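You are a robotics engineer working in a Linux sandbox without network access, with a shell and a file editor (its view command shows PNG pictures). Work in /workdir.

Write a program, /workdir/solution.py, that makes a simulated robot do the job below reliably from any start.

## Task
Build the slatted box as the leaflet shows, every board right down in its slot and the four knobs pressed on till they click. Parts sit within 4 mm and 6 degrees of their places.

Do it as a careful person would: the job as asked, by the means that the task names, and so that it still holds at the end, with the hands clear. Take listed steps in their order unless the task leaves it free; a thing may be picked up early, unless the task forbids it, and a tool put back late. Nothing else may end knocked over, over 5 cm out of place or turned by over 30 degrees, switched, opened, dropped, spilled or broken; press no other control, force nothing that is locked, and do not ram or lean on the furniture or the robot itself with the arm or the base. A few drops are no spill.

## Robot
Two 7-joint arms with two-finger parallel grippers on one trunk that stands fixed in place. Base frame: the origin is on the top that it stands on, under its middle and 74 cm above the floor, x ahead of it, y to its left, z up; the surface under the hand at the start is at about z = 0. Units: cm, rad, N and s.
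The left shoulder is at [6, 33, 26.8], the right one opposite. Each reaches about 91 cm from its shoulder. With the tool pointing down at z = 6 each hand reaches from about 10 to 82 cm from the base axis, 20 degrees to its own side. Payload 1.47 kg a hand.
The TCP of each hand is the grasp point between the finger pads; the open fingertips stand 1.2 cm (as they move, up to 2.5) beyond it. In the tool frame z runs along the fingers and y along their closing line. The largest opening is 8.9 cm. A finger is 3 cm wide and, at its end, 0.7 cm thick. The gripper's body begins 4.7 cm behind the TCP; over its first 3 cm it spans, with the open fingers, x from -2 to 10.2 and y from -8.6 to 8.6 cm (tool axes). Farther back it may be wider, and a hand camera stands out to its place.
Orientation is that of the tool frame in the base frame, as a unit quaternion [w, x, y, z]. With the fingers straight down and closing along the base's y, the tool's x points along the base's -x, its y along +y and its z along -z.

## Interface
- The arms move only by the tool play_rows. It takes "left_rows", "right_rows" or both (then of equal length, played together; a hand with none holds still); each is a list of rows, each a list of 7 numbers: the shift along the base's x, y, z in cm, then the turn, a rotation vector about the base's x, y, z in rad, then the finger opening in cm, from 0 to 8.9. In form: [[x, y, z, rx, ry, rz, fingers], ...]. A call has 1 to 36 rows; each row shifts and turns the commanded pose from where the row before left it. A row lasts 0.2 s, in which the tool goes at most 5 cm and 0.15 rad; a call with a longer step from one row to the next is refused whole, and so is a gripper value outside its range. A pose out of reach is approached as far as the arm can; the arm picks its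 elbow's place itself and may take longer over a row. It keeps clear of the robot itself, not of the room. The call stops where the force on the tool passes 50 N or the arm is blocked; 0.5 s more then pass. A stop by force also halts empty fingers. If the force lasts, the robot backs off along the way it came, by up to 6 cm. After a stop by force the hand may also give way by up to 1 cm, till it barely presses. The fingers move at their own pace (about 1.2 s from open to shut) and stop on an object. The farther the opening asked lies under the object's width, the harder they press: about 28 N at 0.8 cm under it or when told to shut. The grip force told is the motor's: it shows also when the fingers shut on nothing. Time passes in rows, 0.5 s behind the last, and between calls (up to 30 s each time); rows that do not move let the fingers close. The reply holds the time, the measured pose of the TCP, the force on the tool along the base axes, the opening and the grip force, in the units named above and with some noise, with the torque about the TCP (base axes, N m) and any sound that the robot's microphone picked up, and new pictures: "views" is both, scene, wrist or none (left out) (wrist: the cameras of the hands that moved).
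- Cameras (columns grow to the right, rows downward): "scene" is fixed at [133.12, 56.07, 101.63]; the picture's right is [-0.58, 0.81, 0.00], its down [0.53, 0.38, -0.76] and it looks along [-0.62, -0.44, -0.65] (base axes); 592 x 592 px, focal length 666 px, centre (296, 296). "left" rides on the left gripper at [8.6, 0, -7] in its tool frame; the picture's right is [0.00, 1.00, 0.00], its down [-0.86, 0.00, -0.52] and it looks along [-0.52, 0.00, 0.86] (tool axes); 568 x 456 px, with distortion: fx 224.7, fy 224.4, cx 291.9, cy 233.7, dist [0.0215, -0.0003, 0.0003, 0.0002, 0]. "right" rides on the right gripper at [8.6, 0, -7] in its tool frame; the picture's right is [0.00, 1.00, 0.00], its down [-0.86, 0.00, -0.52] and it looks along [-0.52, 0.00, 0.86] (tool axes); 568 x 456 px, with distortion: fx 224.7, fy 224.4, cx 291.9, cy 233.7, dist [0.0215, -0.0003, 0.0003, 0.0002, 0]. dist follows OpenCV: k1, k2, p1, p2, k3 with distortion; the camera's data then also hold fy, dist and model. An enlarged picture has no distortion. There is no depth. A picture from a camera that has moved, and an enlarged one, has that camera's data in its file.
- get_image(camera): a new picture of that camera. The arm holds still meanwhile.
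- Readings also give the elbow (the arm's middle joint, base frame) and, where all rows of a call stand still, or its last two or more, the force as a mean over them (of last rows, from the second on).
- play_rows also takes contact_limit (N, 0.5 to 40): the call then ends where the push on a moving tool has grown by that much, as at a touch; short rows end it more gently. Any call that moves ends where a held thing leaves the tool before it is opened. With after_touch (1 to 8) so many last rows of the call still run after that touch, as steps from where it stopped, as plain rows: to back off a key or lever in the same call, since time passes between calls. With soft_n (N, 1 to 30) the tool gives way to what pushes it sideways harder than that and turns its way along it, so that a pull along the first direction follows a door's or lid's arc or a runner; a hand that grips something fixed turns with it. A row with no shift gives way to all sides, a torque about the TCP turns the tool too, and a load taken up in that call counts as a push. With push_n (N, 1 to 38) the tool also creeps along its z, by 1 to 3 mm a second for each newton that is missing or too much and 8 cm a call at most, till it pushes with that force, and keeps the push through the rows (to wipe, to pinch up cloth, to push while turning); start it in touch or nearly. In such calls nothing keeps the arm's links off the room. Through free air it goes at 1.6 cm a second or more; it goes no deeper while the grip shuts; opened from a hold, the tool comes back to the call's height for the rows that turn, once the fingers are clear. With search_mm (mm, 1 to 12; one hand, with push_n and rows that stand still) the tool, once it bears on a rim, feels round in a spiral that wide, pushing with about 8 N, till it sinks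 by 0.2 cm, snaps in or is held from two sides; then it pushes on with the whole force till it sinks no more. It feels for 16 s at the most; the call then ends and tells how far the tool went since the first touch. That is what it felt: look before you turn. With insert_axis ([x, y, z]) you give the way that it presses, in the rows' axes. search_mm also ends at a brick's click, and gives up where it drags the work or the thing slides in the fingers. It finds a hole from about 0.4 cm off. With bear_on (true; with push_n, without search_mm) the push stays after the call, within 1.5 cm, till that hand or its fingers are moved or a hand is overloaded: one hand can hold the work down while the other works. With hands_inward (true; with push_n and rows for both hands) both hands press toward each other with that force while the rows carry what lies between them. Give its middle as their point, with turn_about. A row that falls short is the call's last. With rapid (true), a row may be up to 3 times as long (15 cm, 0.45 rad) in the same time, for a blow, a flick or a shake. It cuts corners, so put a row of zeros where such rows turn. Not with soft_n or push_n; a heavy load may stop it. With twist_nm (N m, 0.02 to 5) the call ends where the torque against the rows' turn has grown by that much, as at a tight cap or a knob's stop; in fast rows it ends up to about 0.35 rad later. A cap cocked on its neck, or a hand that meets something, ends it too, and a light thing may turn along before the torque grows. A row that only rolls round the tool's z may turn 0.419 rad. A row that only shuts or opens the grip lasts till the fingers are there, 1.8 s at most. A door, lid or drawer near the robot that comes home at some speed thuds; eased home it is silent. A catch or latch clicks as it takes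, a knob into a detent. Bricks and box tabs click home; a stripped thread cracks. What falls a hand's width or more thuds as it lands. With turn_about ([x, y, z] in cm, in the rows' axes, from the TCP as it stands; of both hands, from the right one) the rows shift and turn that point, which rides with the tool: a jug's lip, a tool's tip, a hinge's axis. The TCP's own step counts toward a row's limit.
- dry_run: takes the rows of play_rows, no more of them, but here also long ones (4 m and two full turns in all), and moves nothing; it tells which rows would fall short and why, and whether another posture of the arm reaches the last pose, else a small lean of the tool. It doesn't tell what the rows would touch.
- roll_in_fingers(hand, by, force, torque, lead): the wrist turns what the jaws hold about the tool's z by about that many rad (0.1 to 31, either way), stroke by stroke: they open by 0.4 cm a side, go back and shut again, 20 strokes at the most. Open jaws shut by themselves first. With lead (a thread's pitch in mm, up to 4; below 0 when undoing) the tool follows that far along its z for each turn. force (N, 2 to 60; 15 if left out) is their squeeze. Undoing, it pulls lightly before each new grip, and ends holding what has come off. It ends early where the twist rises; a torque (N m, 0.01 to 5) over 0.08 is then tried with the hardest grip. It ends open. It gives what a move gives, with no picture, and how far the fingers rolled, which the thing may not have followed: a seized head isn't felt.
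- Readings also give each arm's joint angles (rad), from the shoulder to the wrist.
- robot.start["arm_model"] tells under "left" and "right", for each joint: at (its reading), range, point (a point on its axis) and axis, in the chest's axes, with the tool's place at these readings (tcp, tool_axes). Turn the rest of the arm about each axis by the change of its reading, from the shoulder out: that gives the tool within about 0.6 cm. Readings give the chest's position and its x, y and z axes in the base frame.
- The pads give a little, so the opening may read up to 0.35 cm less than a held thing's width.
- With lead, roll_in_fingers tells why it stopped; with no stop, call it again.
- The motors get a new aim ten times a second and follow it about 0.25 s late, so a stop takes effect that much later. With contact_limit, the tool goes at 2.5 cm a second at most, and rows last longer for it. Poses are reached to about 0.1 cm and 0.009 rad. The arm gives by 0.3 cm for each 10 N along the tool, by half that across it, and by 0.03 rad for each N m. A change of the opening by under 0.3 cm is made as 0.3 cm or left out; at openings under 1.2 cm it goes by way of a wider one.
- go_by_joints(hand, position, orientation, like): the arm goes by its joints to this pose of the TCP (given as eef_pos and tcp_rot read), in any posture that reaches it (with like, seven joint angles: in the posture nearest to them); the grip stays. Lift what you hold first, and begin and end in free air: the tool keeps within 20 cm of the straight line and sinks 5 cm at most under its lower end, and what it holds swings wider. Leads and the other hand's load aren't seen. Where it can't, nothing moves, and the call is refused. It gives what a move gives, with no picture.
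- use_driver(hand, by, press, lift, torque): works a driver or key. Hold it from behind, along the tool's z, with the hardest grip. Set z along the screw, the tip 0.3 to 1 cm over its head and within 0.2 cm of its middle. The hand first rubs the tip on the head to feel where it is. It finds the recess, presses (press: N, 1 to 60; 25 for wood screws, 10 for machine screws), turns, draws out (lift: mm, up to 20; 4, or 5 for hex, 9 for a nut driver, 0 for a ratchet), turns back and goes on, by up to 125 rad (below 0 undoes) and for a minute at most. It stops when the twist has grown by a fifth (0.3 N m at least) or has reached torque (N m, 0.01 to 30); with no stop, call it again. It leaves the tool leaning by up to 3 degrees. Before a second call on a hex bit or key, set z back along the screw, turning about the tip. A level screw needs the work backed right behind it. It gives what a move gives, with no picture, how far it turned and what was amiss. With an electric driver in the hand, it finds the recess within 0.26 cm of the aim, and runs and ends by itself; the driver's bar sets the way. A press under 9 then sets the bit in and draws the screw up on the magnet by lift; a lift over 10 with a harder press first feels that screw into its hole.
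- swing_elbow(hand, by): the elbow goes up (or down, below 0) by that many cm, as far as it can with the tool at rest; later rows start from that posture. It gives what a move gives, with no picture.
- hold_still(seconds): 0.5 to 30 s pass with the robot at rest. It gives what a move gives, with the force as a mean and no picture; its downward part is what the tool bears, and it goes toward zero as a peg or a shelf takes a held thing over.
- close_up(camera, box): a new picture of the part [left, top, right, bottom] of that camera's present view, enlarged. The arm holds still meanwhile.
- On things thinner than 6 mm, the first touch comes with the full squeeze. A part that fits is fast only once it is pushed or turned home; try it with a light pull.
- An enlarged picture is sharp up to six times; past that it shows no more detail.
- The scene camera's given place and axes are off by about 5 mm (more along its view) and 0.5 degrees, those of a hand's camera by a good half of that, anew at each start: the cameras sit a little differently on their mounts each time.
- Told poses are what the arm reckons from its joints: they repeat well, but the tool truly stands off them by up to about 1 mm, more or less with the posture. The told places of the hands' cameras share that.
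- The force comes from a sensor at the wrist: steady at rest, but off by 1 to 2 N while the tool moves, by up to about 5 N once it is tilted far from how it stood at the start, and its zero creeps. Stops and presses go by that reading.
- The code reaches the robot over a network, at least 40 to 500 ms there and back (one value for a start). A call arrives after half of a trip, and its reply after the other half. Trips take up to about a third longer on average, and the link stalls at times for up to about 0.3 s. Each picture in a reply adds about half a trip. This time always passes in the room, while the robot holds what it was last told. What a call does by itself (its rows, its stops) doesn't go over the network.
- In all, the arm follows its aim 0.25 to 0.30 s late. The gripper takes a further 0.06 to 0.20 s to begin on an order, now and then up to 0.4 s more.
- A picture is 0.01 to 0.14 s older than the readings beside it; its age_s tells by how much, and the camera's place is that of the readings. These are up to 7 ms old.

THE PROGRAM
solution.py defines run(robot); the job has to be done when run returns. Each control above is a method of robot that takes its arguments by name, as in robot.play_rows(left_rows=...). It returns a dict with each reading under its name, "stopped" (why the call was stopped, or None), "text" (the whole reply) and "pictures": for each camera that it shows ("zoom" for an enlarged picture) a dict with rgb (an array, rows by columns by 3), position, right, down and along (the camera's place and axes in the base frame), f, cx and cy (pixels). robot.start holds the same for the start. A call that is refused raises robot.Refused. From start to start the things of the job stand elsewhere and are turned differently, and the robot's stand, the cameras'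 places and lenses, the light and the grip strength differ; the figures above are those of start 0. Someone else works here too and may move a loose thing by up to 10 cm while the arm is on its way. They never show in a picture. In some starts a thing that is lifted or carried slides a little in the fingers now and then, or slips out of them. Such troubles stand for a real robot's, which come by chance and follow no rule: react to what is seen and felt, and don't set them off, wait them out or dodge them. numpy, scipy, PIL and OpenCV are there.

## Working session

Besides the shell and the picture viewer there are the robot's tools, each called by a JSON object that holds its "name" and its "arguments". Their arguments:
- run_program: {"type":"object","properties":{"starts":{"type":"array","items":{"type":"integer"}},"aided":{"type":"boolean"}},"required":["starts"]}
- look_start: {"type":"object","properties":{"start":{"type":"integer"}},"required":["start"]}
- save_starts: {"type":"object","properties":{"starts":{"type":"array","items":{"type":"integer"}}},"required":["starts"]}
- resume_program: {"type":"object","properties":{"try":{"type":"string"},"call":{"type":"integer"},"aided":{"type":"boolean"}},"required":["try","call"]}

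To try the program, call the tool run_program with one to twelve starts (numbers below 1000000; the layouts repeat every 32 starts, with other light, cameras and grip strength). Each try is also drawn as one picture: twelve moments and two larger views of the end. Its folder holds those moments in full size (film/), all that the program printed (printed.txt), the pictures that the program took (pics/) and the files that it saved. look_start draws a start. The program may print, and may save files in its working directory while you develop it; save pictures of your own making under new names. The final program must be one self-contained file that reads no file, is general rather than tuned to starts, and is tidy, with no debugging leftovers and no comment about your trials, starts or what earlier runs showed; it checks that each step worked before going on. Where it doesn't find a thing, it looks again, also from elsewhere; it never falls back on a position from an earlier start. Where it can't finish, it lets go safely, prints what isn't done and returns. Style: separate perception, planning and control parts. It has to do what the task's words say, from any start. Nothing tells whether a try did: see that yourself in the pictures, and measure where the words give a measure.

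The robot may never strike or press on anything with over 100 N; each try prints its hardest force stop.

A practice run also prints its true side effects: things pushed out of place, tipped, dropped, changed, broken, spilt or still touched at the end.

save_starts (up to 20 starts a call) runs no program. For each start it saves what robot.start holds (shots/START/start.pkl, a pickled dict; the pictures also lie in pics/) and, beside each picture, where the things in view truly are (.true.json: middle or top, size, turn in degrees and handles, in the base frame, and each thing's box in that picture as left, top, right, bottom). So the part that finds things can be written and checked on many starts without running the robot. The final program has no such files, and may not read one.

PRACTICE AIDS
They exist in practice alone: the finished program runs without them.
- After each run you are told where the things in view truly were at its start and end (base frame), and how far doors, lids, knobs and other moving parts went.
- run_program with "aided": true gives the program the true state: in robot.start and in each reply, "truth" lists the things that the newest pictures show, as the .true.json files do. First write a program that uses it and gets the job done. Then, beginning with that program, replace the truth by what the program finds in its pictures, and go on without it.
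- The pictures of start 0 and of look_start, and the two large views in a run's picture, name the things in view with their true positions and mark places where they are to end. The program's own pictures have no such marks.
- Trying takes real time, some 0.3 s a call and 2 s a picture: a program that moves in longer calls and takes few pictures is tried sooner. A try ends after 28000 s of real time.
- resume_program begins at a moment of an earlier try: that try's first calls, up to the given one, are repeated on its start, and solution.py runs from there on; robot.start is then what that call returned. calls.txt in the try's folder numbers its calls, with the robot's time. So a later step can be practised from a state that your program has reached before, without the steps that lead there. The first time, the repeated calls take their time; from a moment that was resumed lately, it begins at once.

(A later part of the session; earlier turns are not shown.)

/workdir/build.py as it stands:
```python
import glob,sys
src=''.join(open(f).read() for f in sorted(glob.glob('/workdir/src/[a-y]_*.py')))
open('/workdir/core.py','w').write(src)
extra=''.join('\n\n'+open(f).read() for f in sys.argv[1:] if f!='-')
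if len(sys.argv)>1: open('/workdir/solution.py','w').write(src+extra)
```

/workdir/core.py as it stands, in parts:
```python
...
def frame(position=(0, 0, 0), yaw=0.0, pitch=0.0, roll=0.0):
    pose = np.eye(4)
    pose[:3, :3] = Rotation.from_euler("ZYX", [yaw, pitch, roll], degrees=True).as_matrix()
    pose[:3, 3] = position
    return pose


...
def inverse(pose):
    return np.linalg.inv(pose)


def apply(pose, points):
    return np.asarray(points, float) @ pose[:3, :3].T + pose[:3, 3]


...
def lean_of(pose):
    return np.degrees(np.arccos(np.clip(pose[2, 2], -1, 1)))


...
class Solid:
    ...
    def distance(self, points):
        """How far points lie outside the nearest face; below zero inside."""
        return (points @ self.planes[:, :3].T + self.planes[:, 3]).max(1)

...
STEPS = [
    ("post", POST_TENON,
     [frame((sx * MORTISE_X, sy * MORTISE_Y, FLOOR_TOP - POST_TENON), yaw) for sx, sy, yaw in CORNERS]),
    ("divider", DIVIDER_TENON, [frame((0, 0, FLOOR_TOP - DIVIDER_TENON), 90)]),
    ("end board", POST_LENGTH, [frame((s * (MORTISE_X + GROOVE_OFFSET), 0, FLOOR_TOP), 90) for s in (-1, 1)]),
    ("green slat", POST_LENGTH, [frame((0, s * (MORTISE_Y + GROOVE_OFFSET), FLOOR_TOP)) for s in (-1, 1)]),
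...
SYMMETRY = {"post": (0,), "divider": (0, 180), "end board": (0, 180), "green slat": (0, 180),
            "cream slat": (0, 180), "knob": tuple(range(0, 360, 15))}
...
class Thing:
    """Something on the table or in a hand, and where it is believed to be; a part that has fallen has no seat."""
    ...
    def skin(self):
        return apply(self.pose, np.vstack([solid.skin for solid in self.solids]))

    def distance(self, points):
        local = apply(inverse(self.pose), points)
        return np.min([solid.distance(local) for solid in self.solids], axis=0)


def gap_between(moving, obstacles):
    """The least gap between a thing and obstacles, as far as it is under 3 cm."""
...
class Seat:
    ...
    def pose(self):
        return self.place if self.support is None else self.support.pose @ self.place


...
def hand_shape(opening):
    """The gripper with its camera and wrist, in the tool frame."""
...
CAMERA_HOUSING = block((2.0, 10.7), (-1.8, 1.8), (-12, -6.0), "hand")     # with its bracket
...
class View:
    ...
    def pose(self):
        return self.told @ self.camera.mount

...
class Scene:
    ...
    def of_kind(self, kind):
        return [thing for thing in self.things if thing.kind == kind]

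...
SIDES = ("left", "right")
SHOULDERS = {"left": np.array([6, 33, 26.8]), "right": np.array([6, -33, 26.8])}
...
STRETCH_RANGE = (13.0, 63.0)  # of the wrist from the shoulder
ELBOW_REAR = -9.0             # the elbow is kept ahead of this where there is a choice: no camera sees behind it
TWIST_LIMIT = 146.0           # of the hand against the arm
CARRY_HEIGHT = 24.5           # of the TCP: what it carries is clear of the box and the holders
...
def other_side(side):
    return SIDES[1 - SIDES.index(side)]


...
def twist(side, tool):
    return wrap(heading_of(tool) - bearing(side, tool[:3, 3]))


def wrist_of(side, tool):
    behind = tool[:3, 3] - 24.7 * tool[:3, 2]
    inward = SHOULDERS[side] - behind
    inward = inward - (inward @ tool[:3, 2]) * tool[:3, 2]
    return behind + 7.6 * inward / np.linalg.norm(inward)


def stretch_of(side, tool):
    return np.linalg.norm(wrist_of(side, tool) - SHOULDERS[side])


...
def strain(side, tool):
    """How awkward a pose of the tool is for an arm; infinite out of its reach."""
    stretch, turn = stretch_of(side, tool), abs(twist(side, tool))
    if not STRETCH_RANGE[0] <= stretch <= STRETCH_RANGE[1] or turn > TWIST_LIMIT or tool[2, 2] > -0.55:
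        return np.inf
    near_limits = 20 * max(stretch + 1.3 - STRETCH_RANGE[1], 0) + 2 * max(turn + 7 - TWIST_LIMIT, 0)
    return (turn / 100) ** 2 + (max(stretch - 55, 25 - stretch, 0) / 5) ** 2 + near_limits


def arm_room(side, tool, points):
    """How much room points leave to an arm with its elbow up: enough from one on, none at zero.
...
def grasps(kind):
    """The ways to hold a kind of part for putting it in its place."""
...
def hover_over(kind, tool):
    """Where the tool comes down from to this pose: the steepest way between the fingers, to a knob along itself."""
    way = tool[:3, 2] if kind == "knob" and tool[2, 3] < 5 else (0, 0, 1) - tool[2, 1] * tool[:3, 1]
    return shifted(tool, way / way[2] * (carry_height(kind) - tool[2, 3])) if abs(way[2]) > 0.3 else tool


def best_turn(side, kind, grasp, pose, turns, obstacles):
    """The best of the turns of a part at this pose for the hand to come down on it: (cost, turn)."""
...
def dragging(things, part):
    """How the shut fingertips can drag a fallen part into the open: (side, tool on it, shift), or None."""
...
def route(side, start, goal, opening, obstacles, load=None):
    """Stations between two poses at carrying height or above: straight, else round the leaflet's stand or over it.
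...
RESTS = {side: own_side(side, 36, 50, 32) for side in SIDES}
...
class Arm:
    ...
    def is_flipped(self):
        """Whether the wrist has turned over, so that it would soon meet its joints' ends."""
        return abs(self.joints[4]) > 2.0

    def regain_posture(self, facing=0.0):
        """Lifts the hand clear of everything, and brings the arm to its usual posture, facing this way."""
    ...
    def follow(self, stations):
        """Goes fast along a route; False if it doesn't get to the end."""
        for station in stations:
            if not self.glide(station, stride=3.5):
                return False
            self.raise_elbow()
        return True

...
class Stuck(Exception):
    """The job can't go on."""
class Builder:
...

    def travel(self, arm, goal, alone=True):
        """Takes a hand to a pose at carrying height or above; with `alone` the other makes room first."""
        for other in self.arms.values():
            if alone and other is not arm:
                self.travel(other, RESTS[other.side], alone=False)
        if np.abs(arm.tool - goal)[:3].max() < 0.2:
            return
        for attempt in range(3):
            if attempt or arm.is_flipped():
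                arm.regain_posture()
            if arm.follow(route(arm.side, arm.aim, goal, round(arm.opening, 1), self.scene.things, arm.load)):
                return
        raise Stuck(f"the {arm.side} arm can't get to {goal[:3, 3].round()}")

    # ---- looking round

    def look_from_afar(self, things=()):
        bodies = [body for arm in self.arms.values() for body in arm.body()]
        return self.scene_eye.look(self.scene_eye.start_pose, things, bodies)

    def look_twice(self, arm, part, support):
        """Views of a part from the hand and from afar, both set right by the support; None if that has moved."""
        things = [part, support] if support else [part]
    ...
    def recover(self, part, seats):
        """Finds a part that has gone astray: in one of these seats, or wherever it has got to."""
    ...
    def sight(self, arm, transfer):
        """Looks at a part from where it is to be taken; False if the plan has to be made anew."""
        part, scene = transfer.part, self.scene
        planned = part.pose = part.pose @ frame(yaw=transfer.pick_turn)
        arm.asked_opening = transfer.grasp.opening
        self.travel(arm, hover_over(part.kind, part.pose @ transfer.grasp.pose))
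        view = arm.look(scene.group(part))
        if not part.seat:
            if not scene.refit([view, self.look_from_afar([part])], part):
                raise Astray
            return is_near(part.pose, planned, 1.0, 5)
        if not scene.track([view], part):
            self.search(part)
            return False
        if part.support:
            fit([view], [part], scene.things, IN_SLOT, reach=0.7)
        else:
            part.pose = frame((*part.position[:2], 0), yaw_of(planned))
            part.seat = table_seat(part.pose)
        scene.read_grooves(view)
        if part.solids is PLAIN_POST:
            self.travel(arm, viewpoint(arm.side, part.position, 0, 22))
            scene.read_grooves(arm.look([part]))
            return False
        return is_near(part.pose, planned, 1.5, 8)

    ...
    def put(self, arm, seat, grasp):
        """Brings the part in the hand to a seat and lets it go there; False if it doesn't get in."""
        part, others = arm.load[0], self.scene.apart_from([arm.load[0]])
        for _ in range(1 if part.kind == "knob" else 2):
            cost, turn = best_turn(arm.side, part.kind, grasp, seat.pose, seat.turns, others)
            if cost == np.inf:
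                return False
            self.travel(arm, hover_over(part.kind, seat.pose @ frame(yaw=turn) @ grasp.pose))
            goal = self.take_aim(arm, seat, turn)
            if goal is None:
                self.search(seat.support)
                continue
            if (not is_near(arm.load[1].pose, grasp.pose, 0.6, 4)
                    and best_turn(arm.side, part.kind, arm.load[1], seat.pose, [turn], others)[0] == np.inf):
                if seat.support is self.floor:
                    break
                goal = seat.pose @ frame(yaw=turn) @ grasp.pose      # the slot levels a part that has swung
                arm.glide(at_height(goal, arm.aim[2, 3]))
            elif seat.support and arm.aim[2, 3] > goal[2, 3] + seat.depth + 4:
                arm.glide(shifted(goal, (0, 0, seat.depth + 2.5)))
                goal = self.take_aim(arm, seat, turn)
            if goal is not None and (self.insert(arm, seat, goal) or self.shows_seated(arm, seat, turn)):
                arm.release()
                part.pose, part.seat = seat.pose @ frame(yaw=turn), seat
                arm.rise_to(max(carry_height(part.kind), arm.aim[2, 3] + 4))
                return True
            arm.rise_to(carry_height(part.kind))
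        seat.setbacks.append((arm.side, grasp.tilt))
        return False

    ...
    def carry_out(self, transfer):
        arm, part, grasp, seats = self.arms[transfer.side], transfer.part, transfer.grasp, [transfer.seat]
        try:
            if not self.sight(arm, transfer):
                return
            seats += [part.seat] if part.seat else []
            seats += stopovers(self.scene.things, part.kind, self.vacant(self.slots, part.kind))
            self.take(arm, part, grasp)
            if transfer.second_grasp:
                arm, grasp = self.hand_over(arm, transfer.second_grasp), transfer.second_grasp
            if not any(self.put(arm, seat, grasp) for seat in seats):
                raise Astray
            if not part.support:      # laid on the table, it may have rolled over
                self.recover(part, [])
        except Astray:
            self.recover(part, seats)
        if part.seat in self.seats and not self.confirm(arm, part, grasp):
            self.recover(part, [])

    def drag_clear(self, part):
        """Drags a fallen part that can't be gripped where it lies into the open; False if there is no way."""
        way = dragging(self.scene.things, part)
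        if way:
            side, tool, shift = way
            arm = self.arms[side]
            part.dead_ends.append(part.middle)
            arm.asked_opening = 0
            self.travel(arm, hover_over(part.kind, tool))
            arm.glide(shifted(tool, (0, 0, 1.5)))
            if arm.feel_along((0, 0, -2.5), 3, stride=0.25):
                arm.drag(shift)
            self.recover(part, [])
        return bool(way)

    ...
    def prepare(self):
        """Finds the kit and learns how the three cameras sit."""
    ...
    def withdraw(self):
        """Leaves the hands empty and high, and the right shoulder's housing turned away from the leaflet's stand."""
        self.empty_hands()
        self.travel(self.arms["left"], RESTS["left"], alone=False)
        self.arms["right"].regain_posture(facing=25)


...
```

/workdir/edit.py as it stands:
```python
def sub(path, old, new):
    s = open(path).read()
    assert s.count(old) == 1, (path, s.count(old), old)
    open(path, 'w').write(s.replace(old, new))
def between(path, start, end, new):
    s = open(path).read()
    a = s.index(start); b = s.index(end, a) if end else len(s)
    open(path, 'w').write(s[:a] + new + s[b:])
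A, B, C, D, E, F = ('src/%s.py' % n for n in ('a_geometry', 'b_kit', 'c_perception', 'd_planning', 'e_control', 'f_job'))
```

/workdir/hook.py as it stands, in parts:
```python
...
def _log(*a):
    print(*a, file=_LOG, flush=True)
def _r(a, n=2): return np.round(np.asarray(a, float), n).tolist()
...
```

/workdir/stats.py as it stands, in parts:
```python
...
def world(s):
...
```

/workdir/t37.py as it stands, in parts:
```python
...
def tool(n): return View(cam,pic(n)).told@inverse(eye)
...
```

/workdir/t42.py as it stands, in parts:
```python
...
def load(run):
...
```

View /workdir/pics/pv.png

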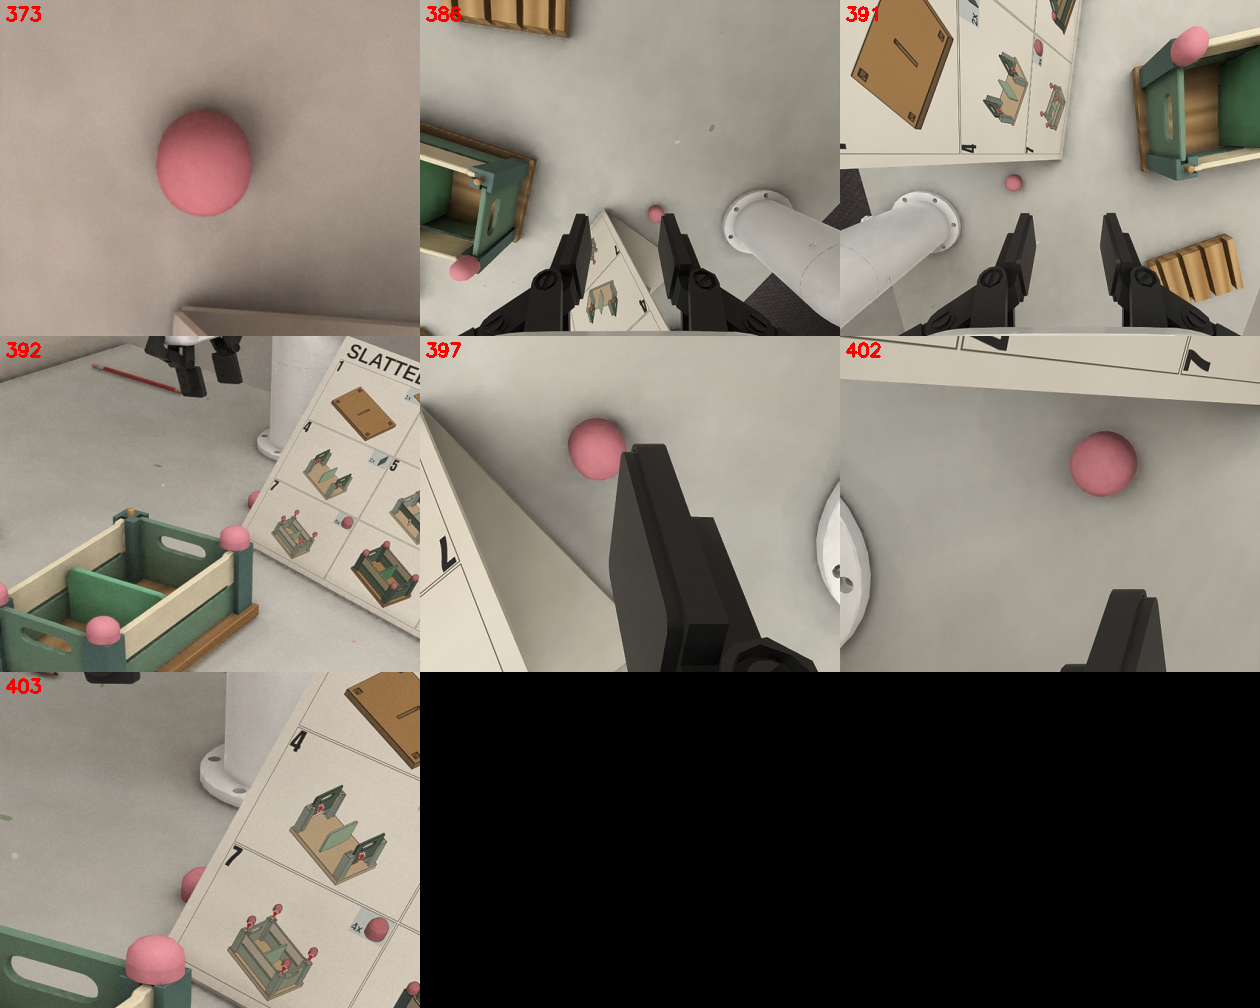

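```bash
cd /workdir && cat > t53.py <<'E'
from dv import *
L=pickle.load(open('leaflets.pkl','rb'))
lf=Thing('leaflet',L[18]); fl=Thing('floor',frame((56.4,-11.7,0),13))
W=[lf,fl]+[Thing(k,fl.pose@p) for k,d,ps in STEPS[:5] for p in ps]
k=Thing('knob',frame((23.3,-24.7,0)))
print('gap',gap_between(k,[lf]), lf.distance([k.middle]))
for side in SIDES:
  for g in grasps('knob'):
    print(side,g.tilt,[round(float(v),1) for v in best_turn(side,'knob',g,k.pose,SYMMETRY['knob'],W)])
for tilt in (0,20,38):
  g=[g for g in grasps('knob') if g.tilt==tilt][0]
  for turn in range(0,360,15):
    t=k.pose@frame(yaw=turn)@g.pose; h=hover_over('knob',t)
    def gp(t): return round(gap_between(Thing('hand',t,[*hand_shape(g.opening),CAMERA_HOUSING]),[lf]),1)
    print(tilt,turn,'stretch %.0f %.0f twist %.0f %.0f'%(stretch_of('right',t),stretch_of('right',h),twist('right',t),twist('right',h)),'arm %.1f %.1f'%(arm_room('right',t,lf.skin()),arm_room('right',h,lf.skin())),'hand',gp(t),gp(h))
E
python t53.py
```

```text
gap 3.0 [4.47714039]
left 0 [inf, 0.0]
left 10 [inf, 0.0]
left 20 [24.6, 30.0]
left 30 [3.3, 15.0]
left 38 [2.7, 15.0]
left -10 [inf, 0.0]
left -20 [23.9, 210.0]
left -30 [2.6, 195.0]
right 0 [inf, 0.0]
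right 10 [inf, 0.0]
right 20 [inf, 0.0]
right 30 [inf, 0.0]
right 38 [25.4, 135.0]
right -10 [inf, 0.0]
right -20 [27.0, 300.0]
right -30 [6.4, 285.0]
0 0 stretch 12 20 twist -26 -26 arm 3.4 4.2 hand -1.0 0.8
0 15 stretch 12 20 twist -11 -11 arm 3.4 4.2 hand -1.3 0.2
0 30 stretch 12 20 twist 4 4 arm 3.4 4.2 hand -1.4 -0.3
0 45 stretch 12 20 twist 19 19 arm 3.4 4.2 hand -1.1 -0.3
0 60 stretch 12 20 twist 34 34 arm 3.4 4.2 hand -1.8 0.2
0 75 stretch 12 20 twist 49 49 arm 3.4 4.2 hand -1.7 1.2
0 90 stretch 12 20 twist 64 64 arm 3.4 4.2 hand -1.5 2.0
0 105 stretch 12 20 twist 79 79 arm 3.4 4.2 hand -0.8 0.1
0 120 stretch 12 20 twist 94 94 arm 3.4 4.2 hand -0.5 -0.4
0 135 stretch 12 20 twist 109 109 arm 3.4 4.2 hand -1.4 -1.5
0 150 stretch 12 20 twist 124 124 arm 3.4 4.2 hand -1.5 -0.8
0 165 stretch 12 20 twist 139 139 arm 3.4 4.2 hand -1.3 0.9
0 180 stretch 12 20 twist 154 154 arm 3.4 4.2 hand -1.0 0.8
0 195 stretch 12 20 twist 169 169 arm 3.4 4.2 hand -1.3 0.2
0 210 stretch 12 20 twist -176 -176 arm 3.4 4.2 hand -1.4 -0.3
0 225 stretch 12 20 twist -161 -161 arm 3.4 4.2 hand -1.1 -0.3
0 240 stretch 12 20 twist -146 -146 arm 3.4 4.2 hand -1.7 0.2
0 255 stretch 12 20 twist -131 -131 arm 3.4 4.2 hand -2.4 1.2
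0 270 stretch 12 20 twist -116 -116 arm 3.4 4.2 hand -2.5 2.0
0 285 stretch 12 20 twist -101 -101 arm 3.4 4.2 hand -2.3 1.6
0 300 stretch 12 20 twist -86 -86 arm 3.4 4.2 hand -1.9 1.2
0 315 stretch 12 20 twist -71 -71 arm 3.4 4.2 hand -1.4 1.3
0 330 stretch 12 20 twist -56 -56 arm 3.4 4.2 hand -1.5 0.8
0 345 stretch 12 20 twist -41 -41 arm 3.4 4.2 hand -1.3 0.9
20 0 stretch 5 13 twist -26 -35 arm 4.5 6.0 hand -0.7 -0.6
20 15 stretch 5 12 twist -11 -15 arm 4.3 4.9 hand 0.2 0.7
20 30 stretch 5 12 twist 4 6 arm 4.2 -1.3 hand 0.5 2.2
20 45 stretch 5 13 twist 19 27 arm 4.1 1.8 hand -0.1 3.0
20 60 stretch 6 14 twist 34 46 arm 3.9 3.3 hand -1.0 3.0
20 75 stretch 8 16 twist 49 64 arm 3.7 3.4 hand -1.6 3.0
20 90 stretch 10 18 twist 64 81 arm 3.7 3.4 hand -1.8 3.0
20 105 stretch 12 21 twist 79 96 arm 3.7 3.4 hand -1.7 3.0
20 120 stretch 14 23 twist 94 110 arm 3.7 3.5 hand -0.9 3.0
20 135 stretch 16 26 twist 109 123 arm 3.8 3.6 hand -0.5 3.0
20 150 stretch 18 28 twist 124 136 arm 3.7 3.7 hand -1.3 3.0
20 165 stretch 19 29 twist 139 148 arm 3.5 3.8 hand -1.7 3.0
20 180 stretch 20 30 twist 154 160 arm 3.2 4.0 hand -1.5 2.5
20 195 stretch 20 31 twist 169 172 arm 2.8 4.1 hand -1.8 1.7
20 210 stretch 21 31 twist -176 -177 arm 2.5 4.3 hand -2.4 1.2
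20 225 stretch 20 31 twist -161 -165 arm 2.1 4.4 hand -3.0 0.6
20 240 stretch 19 30 twist -146 -153 arm 1.8 4.6 hand -3.0 -0.0
20 255 stretch 18 28 twist -131 -141 arm 1.7 4.8 hand -2.7 -0.4
20 270 stretch 17 26 twist -116 -128 arm 1.8 5.0 hand -2.7 -0.7
20 285 stretch 15 24 twist -101 -115 arm 2.1 5.1 hand -3.4 -1.5
20 300 stretch 13 22 twist -86 -102 arm 2.5 5.3 hand -4.6 -2.6
20 315 stretch 11 19 twist -71 -87 arm 3.1 5.4 hand -5.4 -2.7
20 330 stretch 8 17 twist -56 -71 arm 3.8 5.6 hand -4.6 -2.8
20 345 stretch 7 15 twist -41 -54 arm 4.6 5.8 hand -2.4 -2.0
38 0 stretch 5 14 twist -26 -56 arm 4.0 4.8 hand 1.1 3.0
38 15 stretch 7 14 twist -11 -26 arm 3.4 1.3 hand 1.2 3.0
38 30 stretch 8 14 twist 4 11 arm 3.6 4.8 hand 1.1 3.0
38 45 stretch 5 14 twist 19 44 arm 5.2 1.2 hand 0.6 3.0
38 60 stretch 5 16 twist 34 69 arm 3.7 1.6 hand 0.1 3.0
38 75 stretch 8 19 twist 49 87 arm 3.4 3.1 hand -0.3 3.0
38 90 stretch 12 23 twist 64 101 arm 3.4 3.4 hand -0.2 3.0
38 105 stretch 15 27 twist 79 113 arm 3.4 3.4 hand -0.3 3.0
38 120 stretch 19 31 twist 94 124 arm 3.5 3.4 hand -0.1 3.0
38 135 stretch 22 35 twist 109 135 arm 3.6 3.4 hand 0.3 3.0
38 150 stretch 24 38 twist 124 145 arm 3.7 3.5 hand -0.8 3.0
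38 165 stretch 26 40 twist 139 154 arm 3.8 3.7 hand -1.7 3.0
38 180 stretch 27 42 twist 154 164 arm 3.9 3.9 hand -1.7 3.0
38 195 stretch 28 43 twist 169 173 arm 3.8 4.1 hand -2.1 3.0
38 210 stretch 28 43 twist -176 -177 arm 3.1 4.3 hand -2.5 3.0
38 225 stretch 28 42 twist -161 -168 arm 2.3 4.5 hand -2.7 3.0
38 240 stretch 27 41 twist -146 -158 arm 1.5 4.8 hand -2.7 2.1
38 255 stretch 25 39 twist -131 -149 arm 0.8 5.0 hand -2.5 -0.4
38 270 stretch 23 36 twist -116 -139 arm 0.5 5.2 hand -4.4 -1.4
38 285 stretch 20 33 twist -101 -129 arm 0.8 5.4 hand -5.4 -3.1
38 300 stretch 17 29 twist -86 -118 arm 1.3 5.7 hand -3.2 -2.3
38 315 stretch 13 25 twist -71 -106 arm 2.1 5.9 hand -0.7 -0.3
38 330 stretch 9 20 twist -56 -93 arm 3.1 6.0 hand 0.5 0.8
38 345 stretch 6 17 twist -41 -77 arm 4.6 6.2 hand 1.1 1.4
```

```bash
cd /workdir && sed -n '/^class Scene/,$p' src/c_perception.py
```

```text
class Scene:
    """All that is known to be on the table or in a hand."""

    def __init__(self):
        self.things = []

    def of_kind(self, kind):
        return [thing for thing in self.things if thing.kind == kind]

    def group(self, thing):
        """The things that stand or move together with this one, the lowest first."""
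        base = thing.support or thing
        return [base, *(other for other in self.things if other.support is base)]

    def apart_from(self, things):
        return [thing for thing in self.things if thing not in things]

    def discover(self, views, kind):
        """Takes note of the floor board, the leaflet or a holder with its parts, if the views show it."""
        base = Thing(kind, frame())
        depth, slots = HOLDERS.get(kind, (0, ()))
        group = [base, *(Thing(part, frame(place), PLAIN_POST if part == "post" else None,
                               Seat(part, frame(place), base, depth, FITTING_TURNS[part])) for part, place in slots)]
        share, pose = locate(views, group, self.things)[0]
        if share > 0.55:
            carry_along(group, pose)
            self.things += group

    def discover_knobs(self, views):
        """Takes note of the knobs on the table that weren't known."""
        for share, pose in locate(views, [Thing("knob", frame())], self.things, count=10):
            if share > 0.7 and all(np.linalg.norm((pose - knob.pose)[:3, 3]) > 2 for knob in self.of_kind("knob")):
                self.things.append(Thing("knob", flattened(pose), seat=table_seat(flattened(pose))))

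    def track(self, views, thing, reach=1.2):
        """Brings the pose of a thing and its group up to date; False if it isn't about where it was."""
        group = self.group(thing)
        before = group[0].pose
        carry_along(group, flattened(before))
        fit(views, group, self.things, ON_TABLE, reach)
        if agreement(views, group, self.things) > (0.45 if is_near(group[0].pose, before, 0.4, 1.5) else 0.65):
            return True
        carry_along(group, before)
        return False

    def relocate(self, views, thing):
        """Finds a thing and its group that have been moved; False if the views don't show them."""
        group = self.group(thing)
        poses = [pose for share, pose in locate(views, group, self.apart_from(group), count=6) if share > 0.65]
        if poses:
            alike = [pose for pose in poses if np.linalg.norm((pose - poses[0])[:2, 3]) < 0.7]
            carry_along(group, min(alike, key=lambda pose: abs(yaw_of(inverse(group[0].pose) @ pose))))
        return bool(poses)

    def calibrate(self, views, floor):
        """Learns from views of the floor board how their camera sits on its mount; False if they disagree."""
        camera, before = views[0].camera, floor.pose
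        floor.pose = flattened(before)
        fit(views, [floor], self.things, FLAT, reach=2.0, calibrate=True)
        if all(agreement([view], [floor], self.things) > 0.8 for view in views):
            return True
        camera.mount, floor.pose = np.eye(4), before
        return False

    def align(self, view, things, reach=0.8):
        """Corrects this one view by things whose poses are known; False if they don't show as they should."""
        known, view.camera = view.camera, replace(view.camera)
        fit([view], things, self.things, FIXED, reach, calibrate=True)
        if agreement([view], things, self.things) > 0.5:
            return True
        view.camera = known
        return False

    def follow_in_hand(self, views, part, tool):
        """Corrects the pose of a part that may have slid or swung in the fingers."""
        believed, poses = part.pose, []
        for swing in (0,) if part.kind == "knob" else SWINGS:
            part.pose = tool @ frame(pitch=swing) @ inverse(tool) @ believed
            fit(views, [part], self.things, IN_HAND, reach=1.2, pivot=tool)
            share = agreement(views, [part], self.things)
            if share > 0.85 and not swing:
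                return
            if share > 0.35 or not swing:
                poses.append(part.pose if share > 0.35 else believed)
        part.pose = best_coloured(views, part, poses, self.apart_from([part]), lead=0.5)

    def find_seated(self, views, part, seat, lost):
        """Takes note if a part, lost at this pose, has dropped into a seat; a holder's long slot lets it slide."""
        before, others = part.pose, self.apart_from([part])
        turn = min(seat.turns, key=lambda turn: abs(wrap(yaw_of(inverse(seat.pose) @ lost) - turn)))
        part.pose = seat.pose @ frame(yaw=turn)
        if seat.support.kind in ("board holder", "slat holder"):
            along = [part.pose @ frame((shift, 0, 0)) for shift in (0, -1, 1, -2, 2, -3, 3)]
            poses = [pose for _, pose in ranked(views, [part], others, along, ALONG_SLOT)]
            part.pose = best_coloured(views, part, poses, others)
        elif seat.support.kind == "post holder":
            part.solids = PLAIN_POST
        if self.misfit(views, part) < 0.8:
            part.seat = seat
            return True
        part.pose = before
        return False

    def find_fallen(self, views, part, least_share):
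        """Finds a part however it lies; False if the views don't show it."""
        others = self.apart_from([part])
        part.solids = PLAIN_POST if part.kind == "post" else part.solids
        share, pose = best_lie(views, part, others, likely_falls(views, part, others, 10))
        if part.kind == "knob":
            share, pose = best_lie(views, part, others, knob_lies(part, pose))
        if share < least_share:
            return False
        if part.kind.endswith("slat") and pose[2, 2] < 0:     # it is the same either way up
            pose = pose @ frame((0, 0, SLAT_HEIGHT), roll=180)
        part.pose, part.seat = pose, None
        tell_ends_apart(views, part, others)
        if part.kind == "knob" and lean_of(part.pose) < 20 and part.position[2] < 0.8:
            part.pose = flattened(part.pose)
            part.seat = table_seat(part.pose)
        return True

    def refit(self, views, part):
        """Corrects the pose of a part that is in no seat; False if it doesn't show about there."""
        fit(views, [part], self.things, AS_FOUND)
        tell_ends_apart(views, part, self.apart_from([part]))
        rest_on_table(part)
        return agreement(views, [part], self.things) > 0.5

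    def read_grooves(self, view):
        for post in self.things:
            if post.solids is PLAIN_POST and post.seat:
                turn = groove_turn(view, post, self.things)
                if turn is not None:
                    post.pose, post.solids = post.pose @ frame(yaw=turn), SHAPES["post"]

    def misfit(self, views, part, least_share=0.55):
        """How far a part shows from where it is believed to be; infinite if it doesn't show there."""
        believed, corners = part.pose, part.corners()
        fit(views, [part], self.things, LET_GO, reach=1.0)
        share, shifts = agreement(views, [part], self.things), part.corners() - corners
        part.pose = believed
        return max(np.linalg.norm(shifts.mean(0)), shifts[:, 2].max()) if share > least_share else np.inf
```

```bash
cd /workdir && python - <<'E'
from edit import *
sub(D,'''    if not STRETCH_RANGE[0] <= stretch <= STRETCH_RANGE[1] or turn > TWIST_LIMIT or tool[2, 2] > -0.55:
        return np.inf
''','''    if not STRETCH_RANGE[0] <= stretch <= STRETCH_RANGE[1] or turn > TWIST_LIMIT or tool[2, 2] > -0.55:
        return np.inf
    if cdist([tool[:2, 3], wrist_of(side, tool)[:2]], [SHOULDERS[other_side(side)][:2]]).min() < COLUMN_ROOM:
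        return np.inf
''')
sub(D,'''TWIST_LIMIT = 146.0 ''','''COLUMN_ROOM = 22.0            # that a hand leaves to the column of the other arm
TWIST_LIMIT = 146.0 ''')
between(F,'    def travel(self','    # ---- looking round','''    def reach(self, arm, goal, alone=True):
        """Takes a hand to a pose at carrying height or above, if it can; with `alone` the other makes room first."""
        for other in self.arms.values():
            if alone and other is not arm:
                self.travel(other, RESTS[other.side], alone=False)
        if np.abs(arm.tool - goal)[:3].max() < 0.2:
            return True
        for attempt in range(3):
            if attempt or arm.is_flipped():
                arm.regain_posture()
            if arm.follow(route(arm.side, arm.aim, goal, round(arm.opening, 1), self.scene.things, arm.load)):
                return True
        return False

    def travel(self, arm, goal, alone=True):
        if not self.reach(arm, goal, alone):
            raise Stuck(f"the {arm.side} arm can't get to {goal[:3, 3].round()}")

''')
sub(F,'''        self.travel(arm, hover_over(part.kind, part.pose @ transfer.grasp.pose))
        view''','''        if not self.reach(arm, hover_over(part.kind, part.pose @ transfer.grasp.pose)):
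            part.setbacks.append((arm.side, transfer.grasp.tilt))
            return False
        view''')
sub(F,'''            self.travel(arm, hover_over(part.kind, seat.pose @ frame(yaw=turn) @ grasp.pose))
            goal =''','''            if not self.reach(arm, hover_over(part.kind, seat.pose @ frame(yaw=turn) @ grasp.pose)):
                break
            goal =''')
sub(F,'''                self.recover(part, [])
        return bool(transfer)
''','''                self.recover(part, [])
        return bool(transfer) or any(self.drag_clear(part) for part in parts if not part.support)
''')
sub(F,'"""Drags a fallen part that can\'t','"""Drags a loose part that can\'t')
E
python build.py; grep -n "def world" -A14 stats.py; cat dv.py | head -20
cat > t54.py <<'E'
from dv import *
import sys,glob,re
L=pickle.load(open('leaflets.pkl','rb'))
for d in sorted(glob.glob('runs/0[1-9]*_start*/log.txt')):
    m=re.findall(r'fit leaflet.*at \[(.*?)\] (\S+)',open(d).read())
    if m: L[int(d.split('start')[1].split('/')[0])%32]=frame([float(v) for v in m[-1][0].split(',')],float(m[-1][1]))
s=int(sys.argv[1])
W0=stats.world(s); fl=[t for t in W0 if t.kind=='floor'][0]
W=[t for t in W0 if t.kind=='floor' or 'holder' in t.kind]+[Thing('leaflet',L[s])]+[Thing(k,fl.pose@p) for k,d,ps in STEPS[:5] for p in ps]
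ks=[t.position for t in W0 if t.kind=='knob']
G=sorted(grasps('knob'),key=lambda g:g.cost)
for x in np.arange(68,12,-2.5):
    o=''
    for y in np.arange(15,-56,-1.5):
        k=Thing('knob',frame((x,y,0)))
        inside=(np.abs(apply(inverse(fl.pose),k.position)[:2])<(12.5,8)).all()
        g=gap_between(k,W)
        if inside or g<0: o+='#'; continue
        if min(np.linalg.norm(k.position-p) for p in ks)<1.5: o+='K'; continue
        if g>=3 and min(t.distance([k.middle])[0] for t in W)>10 and x>25: o+=' '; continue
        c='?'
        for side in ('right','left'):
            if any(best_turn(side,'knob',g,k.pose,SYMMETRY['knob'],W)[0]<np.inf for g in G): c='.' if side=='right' else 'l'; break
        if c=='?': c='d' if dragging(W+[k],k) else 'X'
        o+=c
    print('%4.0f'%x,o,flush=True)
E
(timeout 550 python t54.py 18 > o1.txt &  timeout 550 python t54.py 23 > o2.txt; wait); paste o1.txt o2.txt
```

```text
4:def world(s):
5-    by=things(s); out=[]
6-    for n,l in by.items():
7-        if n=='side slat':
8-            l=sorted(l,key=lambda t:t['centre'][0])
9-        for i,t in enumerate(l):
10-            k={'mortised floor board':'floor','corner post':'post','side slat':['cream slat','green slat'][i%2],'end board':'end board','divider board':'divider','post knob':'knob'}.get(n)
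11-            if k: out.append(Thing(k,frame([*t['centre'][:2],t['foot_top_z'][0]],t['yaw'])))
12-    for h,ks in (('post holder',['post']),('board holder',['divider']),('slat holder',['cream slat','green slat'])):
13-        m=[t for t in out if t.kind in ks]; p=np.mean([t.position for t in m],0); out.append(Thing(h,frame([p[0],p[1],0],yaw_of(m[0].pose))))
14-    return out
15-def labels(c,th):
16-    H,W=c['rgb'].shape[:2]; u,v=np.meshgrid(np.arange(W),np.arange(H)); r=geo.ray(c,u.ravel(),v.ravel()); r/=np.linalg.norm(r,axis=1)[:,None]
17-    D=np.full(len(r),np.inf); L=np.full(len(r),'',object)
18-    for t in th:
from core import *
import core, pickle, time
import stats
def undist(c):
    c=dict(c)
    if 'dist' in c:
        K=np.array([[c['f'],0,c['cx']-.5],[0,c['fy'],c['cy']-.5],[0,0,1]]); K2=K.copy(); K2[1,1]=c['f']
        c['rgb']=cv2.undistort(c['rgb'],K,np.array(c['dist']),None,K2)
    return c
def tool_of(r,h):
    T=np.eye(4); q=r[h+'_tcp_rot']; T[:3,:3]=Rotation.from_quat([*q[1:],q[0]]).as_matrix(); T[:3,3]=r[h+'_eef_pos']; return T
def hand_of(r,h): return Thing('hand',tool_of(r,h),hand_shape(r[h+'_opening']))
def draw(view,things,scene,scale=1,reach=0.12):
    im=cv2.resize(view.rgb[:,:,::-1].astype(np.uint8),None,fx=scale,fy=scale,interpolation=cv2.INTER_CUBIC)
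    for t in things:
        for e in outline(view,t,scene):
            tg,ok=find_edge(view,e,reach); px=view.project(e.points)[0]
            for a,o in zip(px,ok):
                cv2.circle(im,tuple(int(v) for v in np.round((a+.5)*scale-.5)),1 if scale>1 else 0,(255,0,0) if o else (0,0,255),-1)
    return im
  68 #####ll..ld############d.............#####......	  68 ...........                   .........         
  66 ######l..l#############d.........#########d.....	  66 ..........                   .............      
  63 #######...d#############........###########.....	  63 .............................................   
  60 #######....#############d........###########....	  60 ####..............................##........... 
  58 #######....d#############.........###########...	  58 ####ddll.........................######.........
  56 #l..........#############...KK....d##########...	  56 ######################..........##########......
  53 ............#############d.........##########...	  53 ######################.........###########......
  50 ............d#############..........######......	  50 ###d##################d.......###########.......
  48 ....   ......#############...........#..........	  48 .lld##################d......###########....... 
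  46 .............d############......................	  46 ...d##################d......##########.......  
  43 ..............#######ddd.....................   	  43 ...d##################d........#######.......   
  40 ................d........................       	  40 ...l##################d...........###.......    
  38 .............................KK.  ...           	  38 ....##################.....................     
  36 #########ddd..dddd.............          K      	  36 ........................KK................      
  33 #########################......                 	  33 .............................. ....KK....       
  30 #########################..KK..                 	  30 #############dddddddd.......KK    ......        
  28 #########################......                 	  28 ########################......       ..         
  26 #########################.....                  	  26 ########################..KK.                   
  23 ########################Xd......................	  23 ########################d.......................
  20 ########################X.......................	  20 #######################Xd.......................
  18 ########################X.......................	  18 #######################XX.......................
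  16 ll........##############........................	  16 #######################XX.......................
  13 ll..............................d...............	  13 #######################X........d...............
```

```bash
cd /workdir && cat > dragtest.py <<'E'
def _full(robot):
    b = Builder(robot); b.prepare()
    for k in b.scene.of_kind('knob')[:3]:
        _log('EVENT before', _r(k.position, 1)); ok = b.drag_clear(k); _log('EVENT after', ok, _r(k.position, 1), round(lean_of(k.pose)))
    b.withdraw()
_run0 = _full
E
python build.py hook.py dragtest.py; tail -30 hook.py
```

```text
Scene.find_fallen = _ff
_wrap(Scene, 'find_seated', lambda r: r)
_wrap(Scene, 'refit', lambda r: not r)
_wrap(Builder, 'seize', lambda r: not r)
_wrap(Builder, "shows_seated")
_uf0 = Arm.regain_posture
def _uf(self, **k):
    _log("EVENT regain", self.joints); _uf0(self, **k); _log("EVENT regained", self.joints)
Arm.regain_posture = _uf
_righting0, _dragging0 = laying_down, dragging
def laying_down(things, knob):
    t = _righting0(things, knob)
    _log('EVENT righting', t and '%s lean %.0f grasp tilt %d world tilt %.0f -> %s lean %.0f cost %.1f' % (t.side, lean_of(knob.pose), t.grasp.tilt, tilt_of(knob.pose @ t.grasp.pose), _r(t.seat.pose[:3, 3], 0), lean_of(t.seat.pose), t.cost)); return t
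def dragging(things, part):
    w = _dragging0(things, part)
    _log('EVENT dragging', part.kind, w and (w[0], _r(w[1][:3, 3], 1), round(tilt_of(w[1])), _r(w[2], 1))); return w
_lower0 = Builder.lower
def _lower(self, arm, seat, goal, limit):
    r = _lower0(self, arm, seat, goal, limit)
    if abs(r) > 0.4: _log('EVENT #%d lower %s short %.2f' % (_STATE['n'], seat.kind, r))
    return r
Builder.lower = _lower
_run0 = run
def run(robot):
    t0 = _time.time()
    try: _run0(_Spy(robot))
    except Exception: _log(_tb.format_exc()); print(_tb.format_exc()[-600:])
    finally:
        if not _STATE.get('replay'): _pk.dump((robot.start, _CALLS), open('calls.pkl', 'wb'))
        print('calls', len(_CALLS), 'real', round(_time.time() - t0), 'cpu', round(_time.process_time()))
```

{"name": "run_program", "arguments": {"starts": [210,215], "aided": true}}

```text
start 210: the program ran to its end; ended at 239 s after 99 calls; force stops 0; side effects: none; picture: runs/031_start210/film.png
truly, at the start (base frame, cm): mortised floor board middle [56.4, -11.7, 0.9], turned 13.0 degrees; corner post middle [51.9, 28.2, 6.8], turned 149.0 degrees; corner post middle [55.1, 33.5, 6.8], turned 59.0 degrees; corner post middle [49.9, 36.7, 6.8], turned 149.0 degrees; corner post middle [46.6, 31.4, 6.8], turned -121.0 degrees; side slat middle [57.1, -43.6, 2.8], turned 114.0 degrees; side slat middle [64.7, -40.2, 2.8], turned 114.0 degrees; side slat middle [60.9, -41.9, 2.8], turned 114.0 degrees; side slat middle [53.2, -45.3, 2.8], turned 114.0 degrees; end board middle [63.6, 9.5, 5.4], turned -163.0 degrees; end board middle [61.1, 17.7, 5.4], turned -163.0 degrees; divider board middle [62.4, 13.6, 5.4], turned -163.0 degrees; post knob middle [36.4, -46.6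, 1.2], turned 173.0 degrees; post knob middle [30.6, -25.6, 1.2], turned 7.0 degrees; post knob middle [55.7, -27.3, 1.2], turned -60.0 degrees; post knob middle [37.3, -29.3, 1.2], turned -41.0 degrees
truly, at the end (base frame, cm): mortised floor board middle [56.4, -11.7, 0.9], turned 13.0 degrees; corner post middle [51.9, 28.2, 6.8], turned 149.0 degrees; corner post middle [55.1, 33.5, 6.8], turned 59.0 degrees; corner post middle [49.9, 36.7, 6.8], turned 149.0 degrees; corner post middle [46.6, 31.4, 6.8], turned -121.0 degrees; side slat middle [57.1, -43.6, 2.8], turned 114.0 degrees; side slat middle [64.7, -40.2, 2.8], turned 114.0 degrees; side slat middle [60.9, -41.9, 2.8], turned 114.0 degrees; side slat middle [53.2, -45.3, 2.8], turned 114.0 degrees; end board middle [63.6, 9.5, 5.4], turned -163.0 degrees; end board middle [61.1, 17.7, 5.4], turned -163.0 degrees; divider board middle [62.4, 13.6, 5.4], turned -163.0 degrees; post knob middle [38.9, -38.2, 1.2], turned 173.0 degrees; post knob middle [38.5, -21.4, 1.2], turned 7.0 degrees; post knob middle [55.7, -27.3, 1.2], turned -60.0 degrees; post knob middle [46.1, -28.6, 1.2], turned -41.0 degrees
calls 99 real 220 cpu 38

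start 215: the program ran to its end; ended at 277 s after 110 calls; force stops 0; side effects: none; picture: runs/031_start215/film.png
truly, at the start (base frame, cm): mortised floor board middle [46.9, -3.7, 0.9], turned 88.0 degrees; corner post middle [64.4, 33.3, 6.8], turned -149.0 degrees; corner post middle [61.1, 38.6, 6.8], turned 121.0 degrees; corner post middle [55.8, 35.4, 6.8], turned -149.0 degrees; corner post middle [59.1, 30.1, 6.8], turned -59.0 degrees; side slat middle [48.5, -36.3, 2.8], turned 58.0 degrees; side slat middle [55.7, -40.7, 2.8], turned 58.0 degrees; side slat middle [52.1, -38.5, 2.8], turned 58.0 degrees; side slat middle [45.0, -34.1, 2.8], turned 58.0 degrees; end board middle [55.9, 13.2, 5.4], turned 172.0 degrees; end board middle [57.2, 21.7, 5.4], turned 172.0 degrees; divider board middle [56.5, 17.5, 5.4], turned 172.0 degrees; post knob middle [33.7, -38.8, 1.2], turned -35.0 degrees; post knob middle [25.0, -25.1, 1.2], turned -83.0 degrees; post knob middle [30.8, -27.8, 1.2], turned 43.0 degrees; post knob middle [35.5, -21.6, 1.2], turned -79.0 degrees
truly, at the end (base frame, cm): mortised floor board middle [46.9, -3.7, 0.9], turned 88.0 degrees; corner post middle [64.4, 33.3, 6.8], turned -149.0 degrees; corner post middle [61.1, 38.6, 6.8], turned 121.0 degrees; corner post middle [55.8, 35.4, 6.8], turned -149.0 degrees; corner post middle [59.1, 30.1, 6.8], turned -59.0 degrees; side slat middle [48.5, -36.3, 2.8], turned 58.0 degrees; side slat middle [55.7, -40.7, 2.8], turned 58.0 degrees; side slat middle [52.1, -38.5, 2.8], turned 58.0 degrees; side slat middle [45.0, -34.1, 2.8], turned 58.0 degrees; end board middle [55.9, 13.2, 5.4], turned 172.0 degrees; end board middle [57.2, 21.7, 5.4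], turned 172.0 degrees; divider board middle [56.5, 17.5, 5.4], turned 172.0 degrees; post knob middle [33.7, -38.8, 1.2], turned -35.0 degrees; post knob middle [23.6, -24.8, 1.2], turned -83.0 degrees; post knob middle [34.4, -21.5, 1.2], turned 42.0 degrees; post knob middle [43.0, -22.4, 1.2], turned -79.0 degrees
calls 110 real 237 cpu 38
```

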